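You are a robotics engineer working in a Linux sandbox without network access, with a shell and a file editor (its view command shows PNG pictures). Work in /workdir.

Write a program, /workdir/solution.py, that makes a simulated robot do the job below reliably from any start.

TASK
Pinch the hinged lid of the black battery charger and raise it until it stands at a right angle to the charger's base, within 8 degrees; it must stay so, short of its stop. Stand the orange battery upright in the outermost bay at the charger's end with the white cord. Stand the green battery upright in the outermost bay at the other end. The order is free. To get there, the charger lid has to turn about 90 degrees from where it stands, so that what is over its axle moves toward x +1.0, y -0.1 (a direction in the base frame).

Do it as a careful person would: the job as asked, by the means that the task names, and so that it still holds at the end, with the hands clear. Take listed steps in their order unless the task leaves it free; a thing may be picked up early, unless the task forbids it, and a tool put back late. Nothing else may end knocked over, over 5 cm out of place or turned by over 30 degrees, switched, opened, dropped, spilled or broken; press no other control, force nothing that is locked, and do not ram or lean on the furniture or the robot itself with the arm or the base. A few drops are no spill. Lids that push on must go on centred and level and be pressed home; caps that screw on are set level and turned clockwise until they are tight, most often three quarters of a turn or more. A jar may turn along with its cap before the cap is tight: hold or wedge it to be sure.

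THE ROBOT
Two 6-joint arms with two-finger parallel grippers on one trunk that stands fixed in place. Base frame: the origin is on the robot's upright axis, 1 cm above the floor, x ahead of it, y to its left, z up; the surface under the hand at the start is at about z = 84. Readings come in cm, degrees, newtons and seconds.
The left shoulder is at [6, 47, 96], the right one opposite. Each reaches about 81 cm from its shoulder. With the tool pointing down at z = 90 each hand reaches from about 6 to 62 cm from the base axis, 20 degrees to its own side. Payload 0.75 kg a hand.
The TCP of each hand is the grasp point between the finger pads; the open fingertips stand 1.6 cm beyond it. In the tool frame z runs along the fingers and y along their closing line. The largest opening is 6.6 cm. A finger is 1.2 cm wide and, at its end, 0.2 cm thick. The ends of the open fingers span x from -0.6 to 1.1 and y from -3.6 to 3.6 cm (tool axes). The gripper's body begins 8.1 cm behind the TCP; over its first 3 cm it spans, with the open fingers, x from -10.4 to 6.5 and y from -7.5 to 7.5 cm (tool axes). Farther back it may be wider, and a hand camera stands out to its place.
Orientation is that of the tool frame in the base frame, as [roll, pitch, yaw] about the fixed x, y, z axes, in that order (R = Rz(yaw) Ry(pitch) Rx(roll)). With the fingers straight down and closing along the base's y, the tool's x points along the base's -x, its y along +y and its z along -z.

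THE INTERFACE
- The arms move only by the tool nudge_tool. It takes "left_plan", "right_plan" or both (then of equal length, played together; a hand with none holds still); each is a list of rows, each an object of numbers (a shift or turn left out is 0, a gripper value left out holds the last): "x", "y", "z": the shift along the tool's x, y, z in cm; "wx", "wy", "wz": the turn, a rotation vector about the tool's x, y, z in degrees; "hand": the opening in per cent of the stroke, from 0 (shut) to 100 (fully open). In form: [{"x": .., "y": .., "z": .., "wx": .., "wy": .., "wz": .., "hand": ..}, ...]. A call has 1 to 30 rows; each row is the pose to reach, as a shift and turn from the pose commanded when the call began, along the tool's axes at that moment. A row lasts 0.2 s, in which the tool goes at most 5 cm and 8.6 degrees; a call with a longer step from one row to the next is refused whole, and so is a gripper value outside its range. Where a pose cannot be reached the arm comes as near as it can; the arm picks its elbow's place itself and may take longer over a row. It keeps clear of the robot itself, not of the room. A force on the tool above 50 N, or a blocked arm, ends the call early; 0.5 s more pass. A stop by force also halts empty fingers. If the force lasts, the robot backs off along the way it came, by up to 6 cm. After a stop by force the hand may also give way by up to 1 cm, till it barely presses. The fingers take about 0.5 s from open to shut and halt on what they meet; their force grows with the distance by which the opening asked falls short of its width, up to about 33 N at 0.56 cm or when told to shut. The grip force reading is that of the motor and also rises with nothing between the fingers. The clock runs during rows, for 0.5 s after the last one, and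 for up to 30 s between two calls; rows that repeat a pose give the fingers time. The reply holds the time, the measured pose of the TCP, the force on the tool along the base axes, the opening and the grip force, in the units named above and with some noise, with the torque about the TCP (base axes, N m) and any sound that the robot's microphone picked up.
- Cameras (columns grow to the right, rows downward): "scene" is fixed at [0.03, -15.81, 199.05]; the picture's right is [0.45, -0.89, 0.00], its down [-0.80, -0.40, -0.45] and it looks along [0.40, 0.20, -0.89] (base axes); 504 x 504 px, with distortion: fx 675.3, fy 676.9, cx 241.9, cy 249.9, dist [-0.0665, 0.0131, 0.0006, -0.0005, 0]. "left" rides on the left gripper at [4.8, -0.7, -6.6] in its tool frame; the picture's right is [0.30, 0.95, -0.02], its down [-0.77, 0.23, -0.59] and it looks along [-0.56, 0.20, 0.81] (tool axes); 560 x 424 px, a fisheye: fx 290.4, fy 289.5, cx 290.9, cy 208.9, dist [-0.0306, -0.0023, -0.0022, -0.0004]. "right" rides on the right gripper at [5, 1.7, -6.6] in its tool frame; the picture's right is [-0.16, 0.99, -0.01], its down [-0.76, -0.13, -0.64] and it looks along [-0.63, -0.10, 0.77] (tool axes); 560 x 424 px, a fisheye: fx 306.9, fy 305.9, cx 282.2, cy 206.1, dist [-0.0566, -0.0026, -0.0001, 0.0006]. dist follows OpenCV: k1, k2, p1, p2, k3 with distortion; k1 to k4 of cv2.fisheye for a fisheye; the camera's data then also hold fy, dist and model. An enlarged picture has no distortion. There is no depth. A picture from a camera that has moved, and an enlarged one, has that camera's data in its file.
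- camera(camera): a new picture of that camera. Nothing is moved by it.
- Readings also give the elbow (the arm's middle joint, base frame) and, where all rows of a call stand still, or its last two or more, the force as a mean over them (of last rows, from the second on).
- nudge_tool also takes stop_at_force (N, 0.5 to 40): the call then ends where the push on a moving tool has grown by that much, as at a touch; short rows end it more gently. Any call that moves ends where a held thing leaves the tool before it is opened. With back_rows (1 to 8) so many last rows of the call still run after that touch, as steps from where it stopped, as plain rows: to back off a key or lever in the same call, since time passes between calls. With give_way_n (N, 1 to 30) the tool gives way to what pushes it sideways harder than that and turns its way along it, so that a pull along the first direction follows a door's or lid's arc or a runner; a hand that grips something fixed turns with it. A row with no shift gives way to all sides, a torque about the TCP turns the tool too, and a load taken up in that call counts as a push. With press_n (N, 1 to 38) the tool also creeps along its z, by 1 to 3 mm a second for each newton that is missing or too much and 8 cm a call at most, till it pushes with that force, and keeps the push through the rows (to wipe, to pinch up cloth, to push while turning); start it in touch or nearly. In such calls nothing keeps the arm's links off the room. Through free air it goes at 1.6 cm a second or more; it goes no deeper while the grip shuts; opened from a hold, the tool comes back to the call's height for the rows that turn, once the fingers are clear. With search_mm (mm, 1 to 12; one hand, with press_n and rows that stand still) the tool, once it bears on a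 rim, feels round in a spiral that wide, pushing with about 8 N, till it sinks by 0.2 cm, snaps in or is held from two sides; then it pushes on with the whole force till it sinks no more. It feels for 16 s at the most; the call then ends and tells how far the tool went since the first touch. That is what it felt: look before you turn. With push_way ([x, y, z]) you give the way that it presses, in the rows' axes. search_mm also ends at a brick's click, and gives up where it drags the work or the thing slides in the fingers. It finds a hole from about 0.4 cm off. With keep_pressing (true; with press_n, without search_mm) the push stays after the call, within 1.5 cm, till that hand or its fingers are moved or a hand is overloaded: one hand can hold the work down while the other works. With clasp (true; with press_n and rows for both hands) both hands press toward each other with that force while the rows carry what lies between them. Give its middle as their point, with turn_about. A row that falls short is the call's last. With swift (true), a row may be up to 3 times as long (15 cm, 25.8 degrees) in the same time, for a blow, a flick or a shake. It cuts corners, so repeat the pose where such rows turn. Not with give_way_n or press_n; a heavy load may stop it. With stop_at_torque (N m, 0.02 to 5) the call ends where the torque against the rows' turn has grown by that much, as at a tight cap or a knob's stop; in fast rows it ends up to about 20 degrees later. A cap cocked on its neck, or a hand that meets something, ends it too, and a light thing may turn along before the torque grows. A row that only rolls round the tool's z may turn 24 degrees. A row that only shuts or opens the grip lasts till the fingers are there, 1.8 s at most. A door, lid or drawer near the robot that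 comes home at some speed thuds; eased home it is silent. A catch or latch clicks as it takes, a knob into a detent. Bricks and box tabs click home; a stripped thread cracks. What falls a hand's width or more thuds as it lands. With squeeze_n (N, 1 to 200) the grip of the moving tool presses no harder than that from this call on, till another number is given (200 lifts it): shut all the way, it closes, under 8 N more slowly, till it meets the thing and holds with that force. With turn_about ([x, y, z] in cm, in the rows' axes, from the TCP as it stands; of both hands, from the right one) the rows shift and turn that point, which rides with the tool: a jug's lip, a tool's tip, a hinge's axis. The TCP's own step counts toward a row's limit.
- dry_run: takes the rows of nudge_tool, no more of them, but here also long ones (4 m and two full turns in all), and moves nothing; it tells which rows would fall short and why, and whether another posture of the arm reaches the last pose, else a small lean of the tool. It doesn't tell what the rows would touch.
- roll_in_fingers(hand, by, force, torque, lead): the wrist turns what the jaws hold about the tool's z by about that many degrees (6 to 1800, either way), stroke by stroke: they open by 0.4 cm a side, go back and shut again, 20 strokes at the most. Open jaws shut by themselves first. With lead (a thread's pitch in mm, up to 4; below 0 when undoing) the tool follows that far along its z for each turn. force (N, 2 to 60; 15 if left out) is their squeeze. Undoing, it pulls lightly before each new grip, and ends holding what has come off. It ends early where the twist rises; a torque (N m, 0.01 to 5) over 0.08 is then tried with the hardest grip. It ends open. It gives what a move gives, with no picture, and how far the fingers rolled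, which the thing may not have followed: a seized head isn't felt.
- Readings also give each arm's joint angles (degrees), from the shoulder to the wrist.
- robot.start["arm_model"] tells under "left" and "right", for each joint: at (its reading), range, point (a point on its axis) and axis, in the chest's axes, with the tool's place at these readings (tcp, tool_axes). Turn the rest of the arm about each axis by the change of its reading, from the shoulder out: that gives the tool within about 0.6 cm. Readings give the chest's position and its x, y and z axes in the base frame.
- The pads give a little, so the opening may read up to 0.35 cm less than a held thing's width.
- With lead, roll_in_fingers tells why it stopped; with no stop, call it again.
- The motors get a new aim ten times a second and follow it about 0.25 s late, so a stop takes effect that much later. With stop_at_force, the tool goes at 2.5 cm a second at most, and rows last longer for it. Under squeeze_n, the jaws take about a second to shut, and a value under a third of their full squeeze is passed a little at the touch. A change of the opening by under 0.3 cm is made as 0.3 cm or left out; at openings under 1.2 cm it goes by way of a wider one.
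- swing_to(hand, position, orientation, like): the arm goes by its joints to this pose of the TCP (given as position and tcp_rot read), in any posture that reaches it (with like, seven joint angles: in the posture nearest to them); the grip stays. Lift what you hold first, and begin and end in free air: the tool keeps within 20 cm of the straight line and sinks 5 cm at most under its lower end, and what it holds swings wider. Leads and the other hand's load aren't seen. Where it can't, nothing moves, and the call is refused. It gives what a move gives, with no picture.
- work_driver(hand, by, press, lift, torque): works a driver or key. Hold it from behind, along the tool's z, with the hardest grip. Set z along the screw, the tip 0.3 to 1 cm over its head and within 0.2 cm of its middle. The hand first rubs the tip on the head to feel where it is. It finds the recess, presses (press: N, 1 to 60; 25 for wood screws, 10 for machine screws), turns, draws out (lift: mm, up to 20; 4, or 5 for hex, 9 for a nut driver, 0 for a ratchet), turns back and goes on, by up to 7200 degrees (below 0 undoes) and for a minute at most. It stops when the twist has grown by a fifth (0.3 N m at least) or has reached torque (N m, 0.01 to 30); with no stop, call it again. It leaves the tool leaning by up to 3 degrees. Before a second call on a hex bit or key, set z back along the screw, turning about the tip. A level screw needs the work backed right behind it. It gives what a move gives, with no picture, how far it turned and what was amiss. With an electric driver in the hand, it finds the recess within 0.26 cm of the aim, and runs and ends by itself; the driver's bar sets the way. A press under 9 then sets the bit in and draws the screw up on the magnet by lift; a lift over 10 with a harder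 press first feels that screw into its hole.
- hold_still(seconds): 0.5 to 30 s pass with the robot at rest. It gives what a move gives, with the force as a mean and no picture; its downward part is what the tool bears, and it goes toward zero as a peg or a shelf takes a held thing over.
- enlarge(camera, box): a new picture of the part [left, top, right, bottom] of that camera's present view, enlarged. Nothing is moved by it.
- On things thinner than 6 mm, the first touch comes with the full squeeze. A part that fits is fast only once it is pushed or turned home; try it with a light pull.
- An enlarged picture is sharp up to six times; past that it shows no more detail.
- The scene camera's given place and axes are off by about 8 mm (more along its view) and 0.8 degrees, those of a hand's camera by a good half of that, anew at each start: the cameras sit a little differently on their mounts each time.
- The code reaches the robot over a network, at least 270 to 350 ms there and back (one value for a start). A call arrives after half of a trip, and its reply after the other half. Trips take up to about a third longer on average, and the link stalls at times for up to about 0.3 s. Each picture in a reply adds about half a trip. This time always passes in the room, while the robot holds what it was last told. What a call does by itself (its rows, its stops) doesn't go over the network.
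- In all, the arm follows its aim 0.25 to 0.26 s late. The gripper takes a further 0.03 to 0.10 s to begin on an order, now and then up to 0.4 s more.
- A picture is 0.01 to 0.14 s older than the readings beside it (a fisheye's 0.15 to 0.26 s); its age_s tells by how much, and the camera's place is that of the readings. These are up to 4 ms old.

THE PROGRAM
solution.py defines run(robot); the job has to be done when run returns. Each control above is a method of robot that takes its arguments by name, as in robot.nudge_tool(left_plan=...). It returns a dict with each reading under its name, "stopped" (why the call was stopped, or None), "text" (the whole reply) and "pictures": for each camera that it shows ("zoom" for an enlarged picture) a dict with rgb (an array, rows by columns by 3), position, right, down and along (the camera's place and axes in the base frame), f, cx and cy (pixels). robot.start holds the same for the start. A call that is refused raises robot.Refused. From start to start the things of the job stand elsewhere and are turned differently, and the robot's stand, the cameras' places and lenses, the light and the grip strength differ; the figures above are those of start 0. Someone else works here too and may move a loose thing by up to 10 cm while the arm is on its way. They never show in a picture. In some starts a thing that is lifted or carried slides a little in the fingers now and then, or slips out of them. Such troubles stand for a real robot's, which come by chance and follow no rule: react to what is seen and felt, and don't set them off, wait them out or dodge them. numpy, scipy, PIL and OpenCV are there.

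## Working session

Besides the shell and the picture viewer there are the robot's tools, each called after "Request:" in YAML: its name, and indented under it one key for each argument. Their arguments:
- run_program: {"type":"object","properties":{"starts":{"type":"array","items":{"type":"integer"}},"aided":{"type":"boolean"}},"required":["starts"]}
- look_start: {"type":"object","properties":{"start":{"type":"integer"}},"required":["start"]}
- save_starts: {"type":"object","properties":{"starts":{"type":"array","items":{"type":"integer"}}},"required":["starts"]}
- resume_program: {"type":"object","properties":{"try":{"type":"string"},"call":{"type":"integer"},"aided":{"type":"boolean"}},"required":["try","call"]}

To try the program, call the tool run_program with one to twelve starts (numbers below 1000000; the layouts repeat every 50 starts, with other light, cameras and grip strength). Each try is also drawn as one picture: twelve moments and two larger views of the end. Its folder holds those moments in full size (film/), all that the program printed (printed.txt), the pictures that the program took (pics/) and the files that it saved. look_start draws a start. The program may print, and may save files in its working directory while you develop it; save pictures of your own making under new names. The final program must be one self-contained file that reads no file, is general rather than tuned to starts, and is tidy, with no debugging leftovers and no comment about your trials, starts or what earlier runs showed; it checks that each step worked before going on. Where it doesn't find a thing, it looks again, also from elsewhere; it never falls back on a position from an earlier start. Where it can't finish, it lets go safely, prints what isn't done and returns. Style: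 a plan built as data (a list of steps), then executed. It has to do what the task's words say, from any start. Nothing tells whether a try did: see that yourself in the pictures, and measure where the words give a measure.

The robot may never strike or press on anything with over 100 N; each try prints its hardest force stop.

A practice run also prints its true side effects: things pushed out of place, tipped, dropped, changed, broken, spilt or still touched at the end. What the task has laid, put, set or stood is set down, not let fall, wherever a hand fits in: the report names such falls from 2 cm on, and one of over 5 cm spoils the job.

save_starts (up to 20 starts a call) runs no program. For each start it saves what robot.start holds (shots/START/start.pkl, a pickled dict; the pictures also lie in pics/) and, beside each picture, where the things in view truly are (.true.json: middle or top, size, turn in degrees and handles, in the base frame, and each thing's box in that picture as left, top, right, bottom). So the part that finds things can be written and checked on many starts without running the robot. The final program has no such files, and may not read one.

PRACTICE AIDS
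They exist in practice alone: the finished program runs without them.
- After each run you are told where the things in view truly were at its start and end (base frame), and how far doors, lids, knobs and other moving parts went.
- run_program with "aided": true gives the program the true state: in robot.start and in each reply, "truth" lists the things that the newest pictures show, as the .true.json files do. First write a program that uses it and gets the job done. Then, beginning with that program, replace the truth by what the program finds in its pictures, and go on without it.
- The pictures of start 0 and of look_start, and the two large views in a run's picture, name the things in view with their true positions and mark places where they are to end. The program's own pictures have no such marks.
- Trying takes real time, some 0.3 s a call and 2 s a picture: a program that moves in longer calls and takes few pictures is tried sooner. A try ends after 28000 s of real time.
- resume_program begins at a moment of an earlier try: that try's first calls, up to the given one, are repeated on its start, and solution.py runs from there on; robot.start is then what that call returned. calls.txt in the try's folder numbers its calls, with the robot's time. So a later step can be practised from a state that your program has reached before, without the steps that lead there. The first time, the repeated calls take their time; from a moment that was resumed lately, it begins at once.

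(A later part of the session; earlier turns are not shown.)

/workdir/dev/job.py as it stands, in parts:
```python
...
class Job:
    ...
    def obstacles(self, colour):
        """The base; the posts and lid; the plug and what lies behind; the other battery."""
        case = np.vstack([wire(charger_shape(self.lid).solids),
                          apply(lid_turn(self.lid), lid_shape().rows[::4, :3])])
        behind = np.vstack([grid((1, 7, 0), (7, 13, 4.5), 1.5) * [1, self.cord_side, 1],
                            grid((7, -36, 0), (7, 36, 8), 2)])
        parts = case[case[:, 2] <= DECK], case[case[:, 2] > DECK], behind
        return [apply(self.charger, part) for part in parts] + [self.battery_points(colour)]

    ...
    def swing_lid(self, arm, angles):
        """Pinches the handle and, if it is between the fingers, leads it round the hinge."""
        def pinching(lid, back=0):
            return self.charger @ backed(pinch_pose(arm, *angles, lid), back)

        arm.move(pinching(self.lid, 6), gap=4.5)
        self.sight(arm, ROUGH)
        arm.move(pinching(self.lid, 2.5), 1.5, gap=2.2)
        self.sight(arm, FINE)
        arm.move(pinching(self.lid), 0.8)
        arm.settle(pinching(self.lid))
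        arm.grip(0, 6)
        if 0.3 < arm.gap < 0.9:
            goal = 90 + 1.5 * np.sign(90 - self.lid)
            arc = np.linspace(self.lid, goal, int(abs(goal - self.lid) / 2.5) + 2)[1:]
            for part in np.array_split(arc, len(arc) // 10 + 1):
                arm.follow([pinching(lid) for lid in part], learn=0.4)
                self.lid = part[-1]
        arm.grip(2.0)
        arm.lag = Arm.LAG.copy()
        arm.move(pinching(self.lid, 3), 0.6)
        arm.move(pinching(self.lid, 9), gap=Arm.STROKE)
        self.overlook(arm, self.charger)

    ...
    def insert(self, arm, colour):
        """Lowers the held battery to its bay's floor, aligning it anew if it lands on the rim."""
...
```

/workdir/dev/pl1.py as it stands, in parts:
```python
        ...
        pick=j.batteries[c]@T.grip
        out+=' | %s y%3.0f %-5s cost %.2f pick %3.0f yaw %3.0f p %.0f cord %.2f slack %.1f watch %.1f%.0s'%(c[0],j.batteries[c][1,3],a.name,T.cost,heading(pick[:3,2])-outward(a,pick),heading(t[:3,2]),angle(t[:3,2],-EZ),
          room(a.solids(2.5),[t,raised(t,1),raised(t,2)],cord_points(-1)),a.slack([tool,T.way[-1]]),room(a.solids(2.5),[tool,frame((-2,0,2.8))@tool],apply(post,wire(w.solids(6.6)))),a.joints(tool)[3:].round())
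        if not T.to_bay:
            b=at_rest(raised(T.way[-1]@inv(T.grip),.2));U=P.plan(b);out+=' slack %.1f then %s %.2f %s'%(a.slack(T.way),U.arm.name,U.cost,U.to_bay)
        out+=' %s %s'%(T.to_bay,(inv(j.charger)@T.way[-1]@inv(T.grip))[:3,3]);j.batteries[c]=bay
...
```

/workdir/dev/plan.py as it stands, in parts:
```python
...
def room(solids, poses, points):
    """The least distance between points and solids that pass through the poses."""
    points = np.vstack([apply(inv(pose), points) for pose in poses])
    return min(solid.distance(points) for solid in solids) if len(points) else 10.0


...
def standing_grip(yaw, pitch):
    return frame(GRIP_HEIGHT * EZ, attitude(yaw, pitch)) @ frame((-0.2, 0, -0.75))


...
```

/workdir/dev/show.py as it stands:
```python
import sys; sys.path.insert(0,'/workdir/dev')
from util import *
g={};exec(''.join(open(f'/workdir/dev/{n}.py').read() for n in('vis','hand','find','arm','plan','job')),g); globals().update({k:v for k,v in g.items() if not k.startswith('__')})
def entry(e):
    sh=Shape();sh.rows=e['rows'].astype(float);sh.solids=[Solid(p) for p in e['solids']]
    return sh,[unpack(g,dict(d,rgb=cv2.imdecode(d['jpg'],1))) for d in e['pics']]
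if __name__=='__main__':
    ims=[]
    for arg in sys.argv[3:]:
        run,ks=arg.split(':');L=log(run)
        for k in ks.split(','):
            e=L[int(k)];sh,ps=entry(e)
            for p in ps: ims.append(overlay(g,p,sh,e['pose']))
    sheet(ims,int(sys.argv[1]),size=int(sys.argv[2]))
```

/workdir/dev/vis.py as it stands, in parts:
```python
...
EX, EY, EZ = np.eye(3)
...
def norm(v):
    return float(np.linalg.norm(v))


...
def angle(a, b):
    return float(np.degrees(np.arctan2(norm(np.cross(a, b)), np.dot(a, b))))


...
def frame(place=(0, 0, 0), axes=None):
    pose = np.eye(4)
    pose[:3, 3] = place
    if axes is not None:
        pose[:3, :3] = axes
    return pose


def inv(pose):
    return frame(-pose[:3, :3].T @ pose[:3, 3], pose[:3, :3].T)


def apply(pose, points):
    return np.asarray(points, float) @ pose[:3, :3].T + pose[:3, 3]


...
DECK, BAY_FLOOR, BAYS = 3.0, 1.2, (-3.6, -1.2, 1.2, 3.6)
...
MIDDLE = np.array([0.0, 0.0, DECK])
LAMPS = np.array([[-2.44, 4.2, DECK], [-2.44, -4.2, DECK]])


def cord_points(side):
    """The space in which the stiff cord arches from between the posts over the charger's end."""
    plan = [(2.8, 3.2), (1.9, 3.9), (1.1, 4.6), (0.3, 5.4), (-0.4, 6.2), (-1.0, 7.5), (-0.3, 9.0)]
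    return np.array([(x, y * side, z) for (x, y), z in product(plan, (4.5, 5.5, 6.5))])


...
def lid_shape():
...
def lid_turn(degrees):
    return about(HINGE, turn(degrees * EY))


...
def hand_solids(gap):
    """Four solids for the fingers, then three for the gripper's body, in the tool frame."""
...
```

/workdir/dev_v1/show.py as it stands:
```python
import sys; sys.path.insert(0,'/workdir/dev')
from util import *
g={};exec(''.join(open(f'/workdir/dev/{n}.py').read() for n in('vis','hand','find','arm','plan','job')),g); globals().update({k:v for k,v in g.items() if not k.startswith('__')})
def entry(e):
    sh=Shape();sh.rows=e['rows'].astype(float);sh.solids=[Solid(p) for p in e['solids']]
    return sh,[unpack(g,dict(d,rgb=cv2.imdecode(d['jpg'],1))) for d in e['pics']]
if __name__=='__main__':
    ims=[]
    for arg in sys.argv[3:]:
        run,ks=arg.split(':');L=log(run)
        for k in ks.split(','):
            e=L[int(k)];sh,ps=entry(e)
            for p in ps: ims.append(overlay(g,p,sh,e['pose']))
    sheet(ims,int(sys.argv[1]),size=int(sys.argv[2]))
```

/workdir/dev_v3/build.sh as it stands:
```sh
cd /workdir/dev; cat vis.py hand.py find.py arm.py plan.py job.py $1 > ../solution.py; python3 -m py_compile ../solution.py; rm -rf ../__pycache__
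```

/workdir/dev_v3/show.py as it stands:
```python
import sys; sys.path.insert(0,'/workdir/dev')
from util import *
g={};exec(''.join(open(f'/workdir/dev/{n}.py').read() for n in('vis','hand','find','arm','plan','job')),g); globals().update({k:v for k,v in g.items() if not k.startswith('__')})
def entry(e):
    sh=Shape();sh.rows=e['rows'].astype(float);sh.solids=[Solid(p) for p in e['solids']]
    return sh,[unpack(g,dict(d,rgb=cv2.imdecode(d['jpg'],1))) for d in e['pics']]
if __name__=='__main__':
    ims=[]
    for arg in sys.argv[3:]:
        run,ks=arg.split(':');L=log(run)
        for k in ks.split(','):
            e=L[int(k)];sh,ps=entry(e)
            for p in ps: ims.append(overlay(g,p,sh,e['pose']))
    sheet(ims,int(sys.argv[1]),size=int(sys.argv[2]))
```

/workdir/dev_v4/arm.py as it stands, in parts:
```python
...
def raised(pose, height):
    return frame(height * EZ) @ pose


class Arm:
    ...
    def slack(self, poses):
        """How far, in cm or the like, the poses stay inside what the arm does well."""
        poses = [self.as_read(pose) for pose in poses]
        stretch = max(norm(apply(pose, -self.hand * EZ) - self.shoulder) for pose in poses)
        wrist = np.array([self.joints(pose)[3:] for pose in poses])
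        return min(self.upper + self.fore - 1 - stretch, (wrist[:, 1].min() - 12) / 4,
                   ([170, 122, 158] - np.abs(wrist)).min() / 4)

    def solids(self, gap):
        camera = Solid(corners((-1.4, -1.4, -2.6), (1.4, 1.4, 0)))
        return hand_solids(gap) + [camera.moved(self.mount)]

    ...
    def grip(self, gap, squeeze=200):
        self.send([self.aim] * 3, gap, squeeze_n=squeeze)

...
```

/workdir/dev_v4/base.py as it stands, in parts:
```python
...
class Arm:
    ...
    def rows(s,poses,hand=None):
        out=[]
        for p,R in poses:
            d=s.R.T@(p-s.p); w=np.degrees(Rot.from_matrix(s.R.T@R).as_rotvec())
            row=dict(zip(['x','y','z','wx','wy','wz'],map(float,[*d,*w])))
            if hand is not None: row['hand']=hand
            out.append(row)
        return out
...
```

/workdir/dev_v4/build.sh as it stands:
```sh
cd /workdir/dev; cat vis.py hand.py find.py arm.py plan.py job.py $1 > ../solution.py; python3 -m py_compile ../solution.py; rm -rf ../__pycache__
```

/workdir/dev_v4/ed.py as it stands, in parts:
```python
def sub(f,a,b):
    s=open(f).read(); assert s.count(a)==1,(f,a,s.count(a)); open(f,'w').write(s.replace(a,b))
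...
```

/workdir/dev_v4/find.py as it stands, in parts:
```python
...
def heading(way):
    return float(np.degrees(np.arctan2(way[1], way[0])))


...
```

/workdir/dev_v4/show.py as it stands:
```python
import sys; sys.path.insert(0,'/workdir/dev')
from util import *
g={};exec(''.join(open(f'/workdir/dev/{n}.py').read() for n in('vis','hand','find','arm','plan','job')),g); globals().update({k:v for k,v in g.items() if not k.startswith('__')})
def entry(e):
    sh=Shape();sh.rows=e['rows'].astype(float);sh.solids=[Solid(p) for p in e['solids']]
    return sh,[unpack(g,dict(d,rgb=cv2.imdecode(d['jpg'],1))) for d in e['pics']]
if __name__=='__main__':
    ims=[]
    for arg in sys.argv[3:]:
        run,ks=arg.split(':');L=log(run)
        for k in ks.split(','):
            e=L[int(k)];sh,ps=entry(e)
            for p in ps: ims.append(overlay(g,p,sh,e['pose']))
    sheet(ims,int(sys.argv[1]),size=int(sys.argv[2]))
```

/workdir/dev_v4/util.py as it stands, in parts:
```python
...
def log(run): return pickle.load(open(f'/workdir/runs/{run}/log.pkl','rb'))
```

```bash
cd /workdir && cat > dev/pin.py <<'EOF'
import sys,glob; sys.path.insert(0,'/workdir/dev')
from show import *
P=np.array([(dx,y+dy,z) for y in BAYS for dx,dy in((.25,0),(-.25,0),(0,.25),(0,-.25)) for z in (6.15,6.5)])
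print('yaw  ',list(range(-60,1,10)))
for by in (-3.6,3.6):
  bay=frame((0,by,BAY_FLOOR))
  for pitch in (22,30,38,46):
    print(by,pitch,np.array([room(hand_solids(2.5),[raised(bay,h)@standing_grip(y,pitch) for h in(0,.6)],apply(lid_turn(88),P)) for y in range(-60,1,10)]),np.array([room(hand_solids(2.5),[raised(bay,h)@standing_grip(y,pitch) for h in(0,.6)],cord_points(-1)) for y in range(-60,1,10)]))
for run in sorted(glob.glob('/workdir/runs/%s_*'%sys.argv[1])):
    L=log(run.split('/')[-1]);out=''
    for by in(-3.6,3.6):
      best=None
      for e in L:
        if e.get('arm'):
            t=inv(e['charger'])@e['true']
            if norm(t[:2,3]-[0,by])<1.5 and t[2,3]<6.5: best=e,t
      if best:
        e,t=best
        out+=' | %s yaw %.0f pitch %.0f %s lid %.0f pins %.2f cord %.2f'%(e['arm'],heading(t[:3,2]),angle(t[:3,2],-EZ),t[:3,3],e['lid'],room(hand_solids(2.5),[t],apply(lid_turn(e['lid']),P)),room(hand_solids(2.5),[t],cord_points(-1)))
    print(run[-9:],out)
EOF
python3 dev/pin.py 021
```

```text
yaw   [-60, -50, -40, -30, -20, -10, 0]
-3.6 22 [-0.45 -0.4  -0.2   0.33  0.9   1.19  1.86] [ 0.51  0.83  0.76  0.41  0.14  0.03 -0.26]
-3.6 30 [-0.33 -0.05  0.52  1.09  1.36  1.83  2.7 ] [ 0.49  0.72  0.66  0.44  0.21  0.07 -0.12]
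-3.6 38 [0.05 0.69 1.01 1.37 1.83 2.72 3.6 ] [ 0.38  0.59  0.53  0.35  0.23  0.11 -0.01]
-3.6 46 [0.66 0.89 1.35 1.81 2.55 3.4  4.18] [0.44 0.62 0.57 0.4  0.21 0.12 0.01]
3.6 22 [0.49 0.86 1.18 1.45 1.66 1.81 1.86] [6.66 6.34 5.43 4.54 4.23 3.98 3.84]
3.6 30 [1.24 1.63 1.98 2.27 2.5  2.65 2.7 ] [6.47 6.15 5.31 4.71 4.35 4.28 4.3 ]
3.6 38 [2.13 2.52 2.87 3.16 3.39 3.55 3.6 ] [6.13 5.83 5.17 4.73 4.42 4.51 4.35]
3.6 46 [2.93 3.29 3.6  3.86 4.04 4.14 4.18] [5.67 5.38 4.76 4.36 4.47 4.74 4.63]
start1012  | left yaw -40 pitch 30 [-0.28 -3.35  5.07] lid 89 pins 0.95 cord 0.87 | left yaw -24 pitch 31 [-0.03  3.52  5.29] lid 89 pins 2.36 cord 4.26
start1139  | left yaw -41 pitch 30 [-0.12 -3.56  5.15] lid 91 pins 0.47 cord 0.76 | left yaw -30 pitch 30 [-0.13  3.7   5.14] lid 91 pins 2.45 cord 4.66
_start120  | left yaw -44 pitch 30 [ 0.18 -3.76  5.52] lid 87 pins -0.11 cord 0.32 | left yaw -29 pitch 30 [0.   3.52 5.08] lid 87 pins 2.04 cord 4.40
start1227  | left yaw -44 pitch 31 [-0.05 -3.66  5.3 ] lid 89 pins 0.21 cord 0.62 | left yaw -39 pitch 31 [-0.25  3.75  5.3 ] lid 89 pins 2.24 cord 5.43
_start217  | right yaw 27 pitch 29 [-0.25 -3.75  5.46] lid 88 pins 2.47 cord -0.51 | left yaw -40 pitch 28 [-0.2   3.66  5.32] lid 88 pins 1.74 cord 5.51
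_start310  | left yaw -48 pitch 40 [-0.22 -3.56  5.37] lid 89 pins 0.99 cord 0.62 | left yaw -23 pitch 30 [-0.24  3.63  5.29] lid 89 pins 2.53 cord 4.53
_start408  | left yaw -44 pitch 31 [ 0.02 -3.52  5.24] lid 89 pins 0.27 cord 0.68 | left yaw -20 pitch 23 [-0.02  3.48  5.97] lid 89 pins 1.80 cord 4.23
_start514  | left yaw -47 pitch 30 [-0.18 -3.51  5.28] lid 91 pins 0.25 cord 0.87 | left yaw -24 pitch 31 [-0.06  3.65  5.37] lid 91 pins 2.55 cord 4.35
_start623  | left yaw -46 pitch 46 [-0.17 -3.43  5.35] lid 90 pins 1.16 cord 0.52 | left yaw -32 pitch 37 [-0.39  3.84  5.22] lid 90 pins 3.28 cord 4.95
_start735  | left yaw -38 pitch 30 [ 0.06 -3.86  5.42] lid 89 pins 0.22 cord 0.33 | left yaw -24 pitch 31 [-0.15  3.6   5.28] lid 89 pins 2.49 cord 4.53
_start804  | left yaw -46 pitch 29 [-0.12 -3.66  5.11] lid 91 pins 0.12 cord 0.78 | left yaw -46 pitch 27 [-0.26  3.73  5.15] lid 91 pins 1.82 cord 5.92
_start926  | left yaw -48 pitch 28 [-0.18 -3.58  5.83] lid 92 pins 0.13 cord 0.74 | left yaw -27 pitch 30 [-0.32  3.76  5.2 ] lid 93 pins 2.73 cord 4.77
```

```bash
cd /workdir/dev && grep -E "PLAN|SURVEY|FOUND" ../runs/021_start217/trace.txt; python3 - <<'EOF'
from ed import *
sub('plan.py','< 0.65','< 0.45')
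sub('vis.py','''LAMPS = np.array([[-2.44, 4.2, DECK], [-2.44, -4.2, DECK]])
''','''LAMPS = np.array([[-2.44, 4.2, DECK], [-2.44, -4.2, DECK]])
CONTACTS = np.array([[0.0, y, 6.0] for y in BAYS])
''')
sub('job.py','''                          apply(lid_turn(self.lid), lid_shape().rows[::4, :3])])''',
'''                          apply(lid_turn(self.lid), [*lid_shape().rows[::4, :3], *CONTACTS])])''')
sub('job.py','''            goal = 90 + 1.5 * np.sign(90 - self.lid)
''','''            lead = 1.5 if abs(90 - self.lid) > 15 else 4.5  # A lid that fell short is a stiff one.
            goal = 90 + lead * np.sign(90 - self.lid)
''')
sub('pl1.py',"cord %.2f slack","pins %.2f cord %.2f slack")
sub('pl1.py',"room(a.solids(2.5),[t,raised(t,1),raised(t,2)],cord_points(-1))","room(a.solids(2.5),[t,raised(t,.6)],apply(lid_turn(90),CONTACTS)),room(a.solids(2.5),[t,raised(t,.6)],cord_points(-1))")
sub('pl1.py',"then %s %.2f %s'%(a.slack(T.way),U.arm.name,U.cost,U.to_bay)","then %s %.2f %s %.0f %.0f %.1f'%(a.slack(T.way),U.arm.name,U.cost,U.to_bay,heading((inv(j.charger)@U.way[-1])[:3,2]),angle(U.grip[:3,2],-EZ),U.arm.slack(U.way))")
EOF
python3 pl1.py | cut -c1-170
```

```text
SURVEY t 11.8 [48.47 -4.33 84.54] yaw -5.6 lid 0.4 cord -1 [0.42 0.18]
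FOUND t 19.0 orange [ -5.65 -13.19  -0.05] [0. 0. 1.]
FOUND t 21.9 green [-13.18  18.    -0.05] [0. 0. 1.]
SURVEY t 101.7 [48.72 -4.63 84.14] yaw -7.5 lid 88.4 cord -1 [0.42 0.18]
FOUND t 113.8 orange [ -5.79 -13.41  -0.02] [0. 0. 1.]
PLAN right cost 2.41 1.44 True [ 0.33  0.38 -0.87] [-6.3 -3.6  4.2] [0. 0. 1.]
SURVEY t 242.7 [48.77 -4.81 84.54] yaw -7.3 lid 88.1 orange[ 0.01 -3.54  1.22] [-0.   -0.01  1.  ] cord -1 [0.42 0.18]
FOUND t 250.8 green [-14.01  17.96  -0.12] [0. 0. 1.]
PLAN left cost 1.42 1.44 True [ 0.29 -0.41 -0.87] [-6.3  3.6  4.2] [ 0. -0.  1.]
SURVEY t 363.9 [48.75 -4.78 84.49] yaw -7.3 lid 88.2 green[-0.02  3.62  1.14] [ 0. -0.  1.] orange[ 0.01 -3.54  1.21] [ 0.   -0.01  1.  ] cord -1 [0.42 0.18]
0 [53.2  1. ]  | o y-15 right cost 1.95 pick   0 yaw  57 p 30 pins 3.14 cord 1.81 slack 4.4 watch 6.1 slack 4.4 then left 1.65 True -41 38 4.6 False [-12.   -7.   -0.2] 5
1 [47.2  4.3]  | o y-14 left  cost 1.77 pick   0 yaw -34 p 46 pins 1.71 cord 0.48 slack 3.3 watch 5.5 True [-6.3 -3.6  4.2] 3s
2 [48.2  3.7]  | o y-12 left  cost 1.62 pick   0 yaw -46 p 38 pins 1.03 cord 0.64 slack 4.3 watch 5.0 True [-6.3 -3.6  4.2] 3s
3 [43.   7.9]  | o y  6 left  cost 1.43 pick   0 yaw -33 p 30 pins 1.05 cord 0.51 slack 6.6 watch 5.4 True [-6.3 -3.6  4.2] 3s
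4 [45.1  2.4]  | o y-15 left  cost 1.61 pick  -0 yaw -44 p 38 pins 1.14 cord 0.60 slack 4.4 watch 5.5 True [-6.3 -3.6  4.2] 3s
5 [49.1  1.4]  | o y -7 left  cost 1.57 pick   0 yaw -43 p 38 pins 1.17 cord 0.59 slack 5.3 watch 5.0 True [-6.3 -3.6  4.2] 3s
6 [44.1  0.9]  | o y-13 left  cost 1.60 pick   0 yaw -44 p 38 pins 1.11 cord 0.62 slack 4.9 watch 5.3 True [-6.3 -3.6  4.2] 3s
7 [45.6  7.6]  | o y -4 left  cost 1.51 pick   9 yaw -40 p 38 pins 1.15 cord 0.54 slack 3.8 watch 5.2 True [-6.3 -3.6  4.2] 3s
8 [46.7  2. ]  | o y-20 right cost 1.90 pick  -9 yaw  62 p 30 pins 2.90 cord 1.74 slack 3.7 watch 5.3 slack 3.8 then left 1.55 True -36 30 6.9 False [-12.   -7.   -0.2] 5
9 [46.8  7.3]  | o y -8 left  cost 1.54 pick  -0 yaw -41 p 38 pins 1.18 cord 0.55 slack 3.4 watch 5.3 True [-6.3 -3.6  4.2] 3s
10 [46.2  1.8]  | o y-21 right cost 1.91 pick -18 yaw  61 p 30 pins 2.94 cord 1.74 slack 3.8 watch 5.2 slack 4.0 then left 1.55 True -38 30 7.3 False [-12.   -7.   -0.2] 
11 [46.7  4.6]  | o y-12 left  cost 1.59 pick   0 yaw -43 p 38 pins 1.18 cord 0.58 slack 4.0 watch 5.5 True [-6.3 -3.6  4.2] 3s
12 [44.3  3.1]  | o y-14 left  cost 1.59 pick   0 yaw -41 p 38 pins 1.20 cord 0.55 slack 4.1 watch 5.5 True [-6.3 -3.6  4.2] 3s
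13 [50.1  3.4]  | o y-16 right cost 1.88 pick   0 yaw  60 p 30 pins 3.01 cord 1.75 slack 4.6 watch 5.7 slack 4.6 then left 1.57 True -42 38 3.9 False [-12.   -7.   -0.2] 
14 [43.7  4.4]  | o y-20 right cost 1.86 pick   0 yaw  64 p 30 pins 3.08 cord 1.70 slack 4.1 watch 5.7 slack 4.0 then left 1.49 True -39 30 6.4 False [-12.   -7.   -0.2] 
15 [41.6  2.3]  | o y -2 left  cost 1.64 pick   9 yaw -45 p 38 pins 1.10 cord 0.62 slack 4.3 watch 5.3 True [-6.3 -3.6  4.2] 3s
16 [45.2  7.5]  | o y -5 left  cost 1.53 pick  -0 yaw -41 p 38 pins 1.16 cord 0.54 slack 3.9 watch 5.5 True [-6.3 -3.6  4.2] 3s
17 [48.8 -4.2]  | o y-17 right cost 2.00 pick  -0 yaw  56 p 30 pins 3.18 cord 1.90 slack 2.7 watch 5.9 slack 2.9 then left 1.73 True -47 46 2.6 False [-12.   -7.   -0.2] 
18 [45.3  9.5]  | o y  4 left  cost 1.43 pick   0 yaw -32 p 30 pins 1.09 cord 0.49 slack 7.1 watch 5.4 True [-6.3 -3.6  4.2] 3s
19 [45.3  5.1]  | o y -9 left  cost 1.73 pick  18 yaw -44 p 38 pins 1.11 cord 0.61 slack 3.3 watch 5.3 True [-6.3 -3.6  4.2] 3s
20 [45.   4.2]  | o y-17 right cost 1.82 pick   0 yaw  62 p 30 pins 2.92 cord 1.73 slack 4.3 watch 5.5 slack 4.4 then left 1.50 True -38 30 6.7 False [-12.   -7.   -0.2] 
21 [54.7 -3.2]  | o y-24 right cost 2.38 pick   0 yaw  26 p 30 pins 2.45 cord -0.58 slack 4.9 watch 4.6 True [-6.3 -3.6  4.2] 3s
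22 [45.   2.3]  | o y -8 left  cost 1.55 pick  -0 yaw -37 p 30 pins 0.82 cord 0.60 slack 6.6 watch 5.2 True [-6.3 -3.6  4.2] 3s
23 [50.2 -5.7]  | o y-17 right cost 2.08 pick   0 yaw  54 p 30 pins 3.23 cord 1.87 slack 2.9 watch 6.0 slack 3.1 then left 1.82 True -46 46 3.6 False [-12.   -7.   -0.2] 
24 [45.7  5.5]  | o y -3 left  cost 1.53 pick   0 yaw -38 p 30 pins 0.79 cord 0.61 slack 7.4 watch 5.2 True [-6.3 -3.6  4.2] 3s
25 [45.1  0.5]  | o y -6 left  cost 1.68 pick  18 yaw -43 p 38 pins 1.17 cord 0.59 slack 5.1 watch 5.0 True [-6.3 -3.6  4.2] 3s
26 [43.1 -1. ]  | o y-14 left  cost 1.61 pick   0 yaw -43 p 38 pins 1.16 cord 0.59 slack 5.4 watch 5.2 True [-6.3 -3.6  4.2] 3s
27 [49.7  3.2]  | o y-18 left  cost 1.83 pick   0 yaw -35 p 46 pins 1.66 cord 0.49 slack 4.1 watch 5.5 True [-6.3 -3.6  4.2] 3s
28 [46.3  4.5]  | o y -7 left  cost 1.54 pick   0 yaw -45 p 38 pins 1.10 cord 0.62 slack 4.6 watch 5.3 True [-6.3 -3.6  4.2] 3s
29 [46.2  3.5]  | o y-12 left  cost 1.59 pick   0 yaw -39 p 30 pins 0.74 cord 0.63 slack 6.7 watch 5.0 True [-6.3 -3.6  4.2] 3s
30 [48.  11.4]  | o y -3 left  cost 1.49 pick   0 yaw -39 p 30 pins 0.73 cord 0.64 slack 6.7 watch 4.9 True [-6.3 -3.6  4.2] 3s
31 [49.8  5.9]  | o y-20 right cost 1.92 pick   0 yaw  49 p 30 pins 3.44 cord 2.19 slack 5.1 watch 6.5 slack 4.8 then left 1.56 True -41 38 4.0 False [-12.   -7.   -0.2] 
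32 [47.8  6.6]  | o y-19 right cost 1.86 pick   0 yaw  61 p 30 pins 2.94 cord 1.74 slack 5.4 watch 5.5 slack 4.4 then left 1.50 True -35 30 6.5 False [-12.   -7.   -0.2] 
33 [48.4  3.4]  | o y -0 left  cost 1.53 pick   0 yaw -32 p 30 pins 1.08 cord 0.49 slack 5.3 watch 5.0 True [-6.3 -3.6  4.2] 3s
34 [48.3  4.4]  | o y -5 left  cost 1.91 pick  36 yaw -47 p 38 pins 1.03 cord 0.65 slack 4.0 watch 5.4 True [-6.3 -3.6  4.2] 3s
35 [51.7  2.1]  | o y-18 right cost 1.92 pick  -0 yaw  60 p 30 pins 2.99 cord 1.75 slack 4.8 watch 5.5 slack 4.8 then left 1.60 True -40 38 4.3 False [-12.   -7.   -0.2] 
36 [43.6  4.6]  | o y-21 right cost 1.90 pick -18 yaw  58 p 30 pins 3.10 cord 1.76 slack 3.7 watch 6.0 slack 3.7 then left 1.52 True -35 30 6.3 False [-12.   -7.   -0.2] 
37 [44.6  5.9]  | o y-13 left  cost 1.74 pick   0 yaw -35 p 46 pins 1.67 cord 0.49 slack 2.6 watch 5.1 True [-6.3 -3.6  4.2] 3s
38 [47.2  6.8]  | o y -9 left  cost 1.67 pick   9 yaw -44 p 38 pins 1.13 cord 0.60 slack 3.5 watch 5.2 True [-6.3 -3.6  4.2] 3s
39 [48.5  2.2]  | o y-21 right cost 1.94 pick  -0 yaw  48 p 30 pins 3.48 cord 2.31 slack 3.8 watch 6.4 slack 3.8 then left 1.60 True -44 38 4.5 False [-12.   -7.   -0.2] 
```

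```bash
cd /workdir && sh dev/build.sh debug.py
```

```text
(no output)
```

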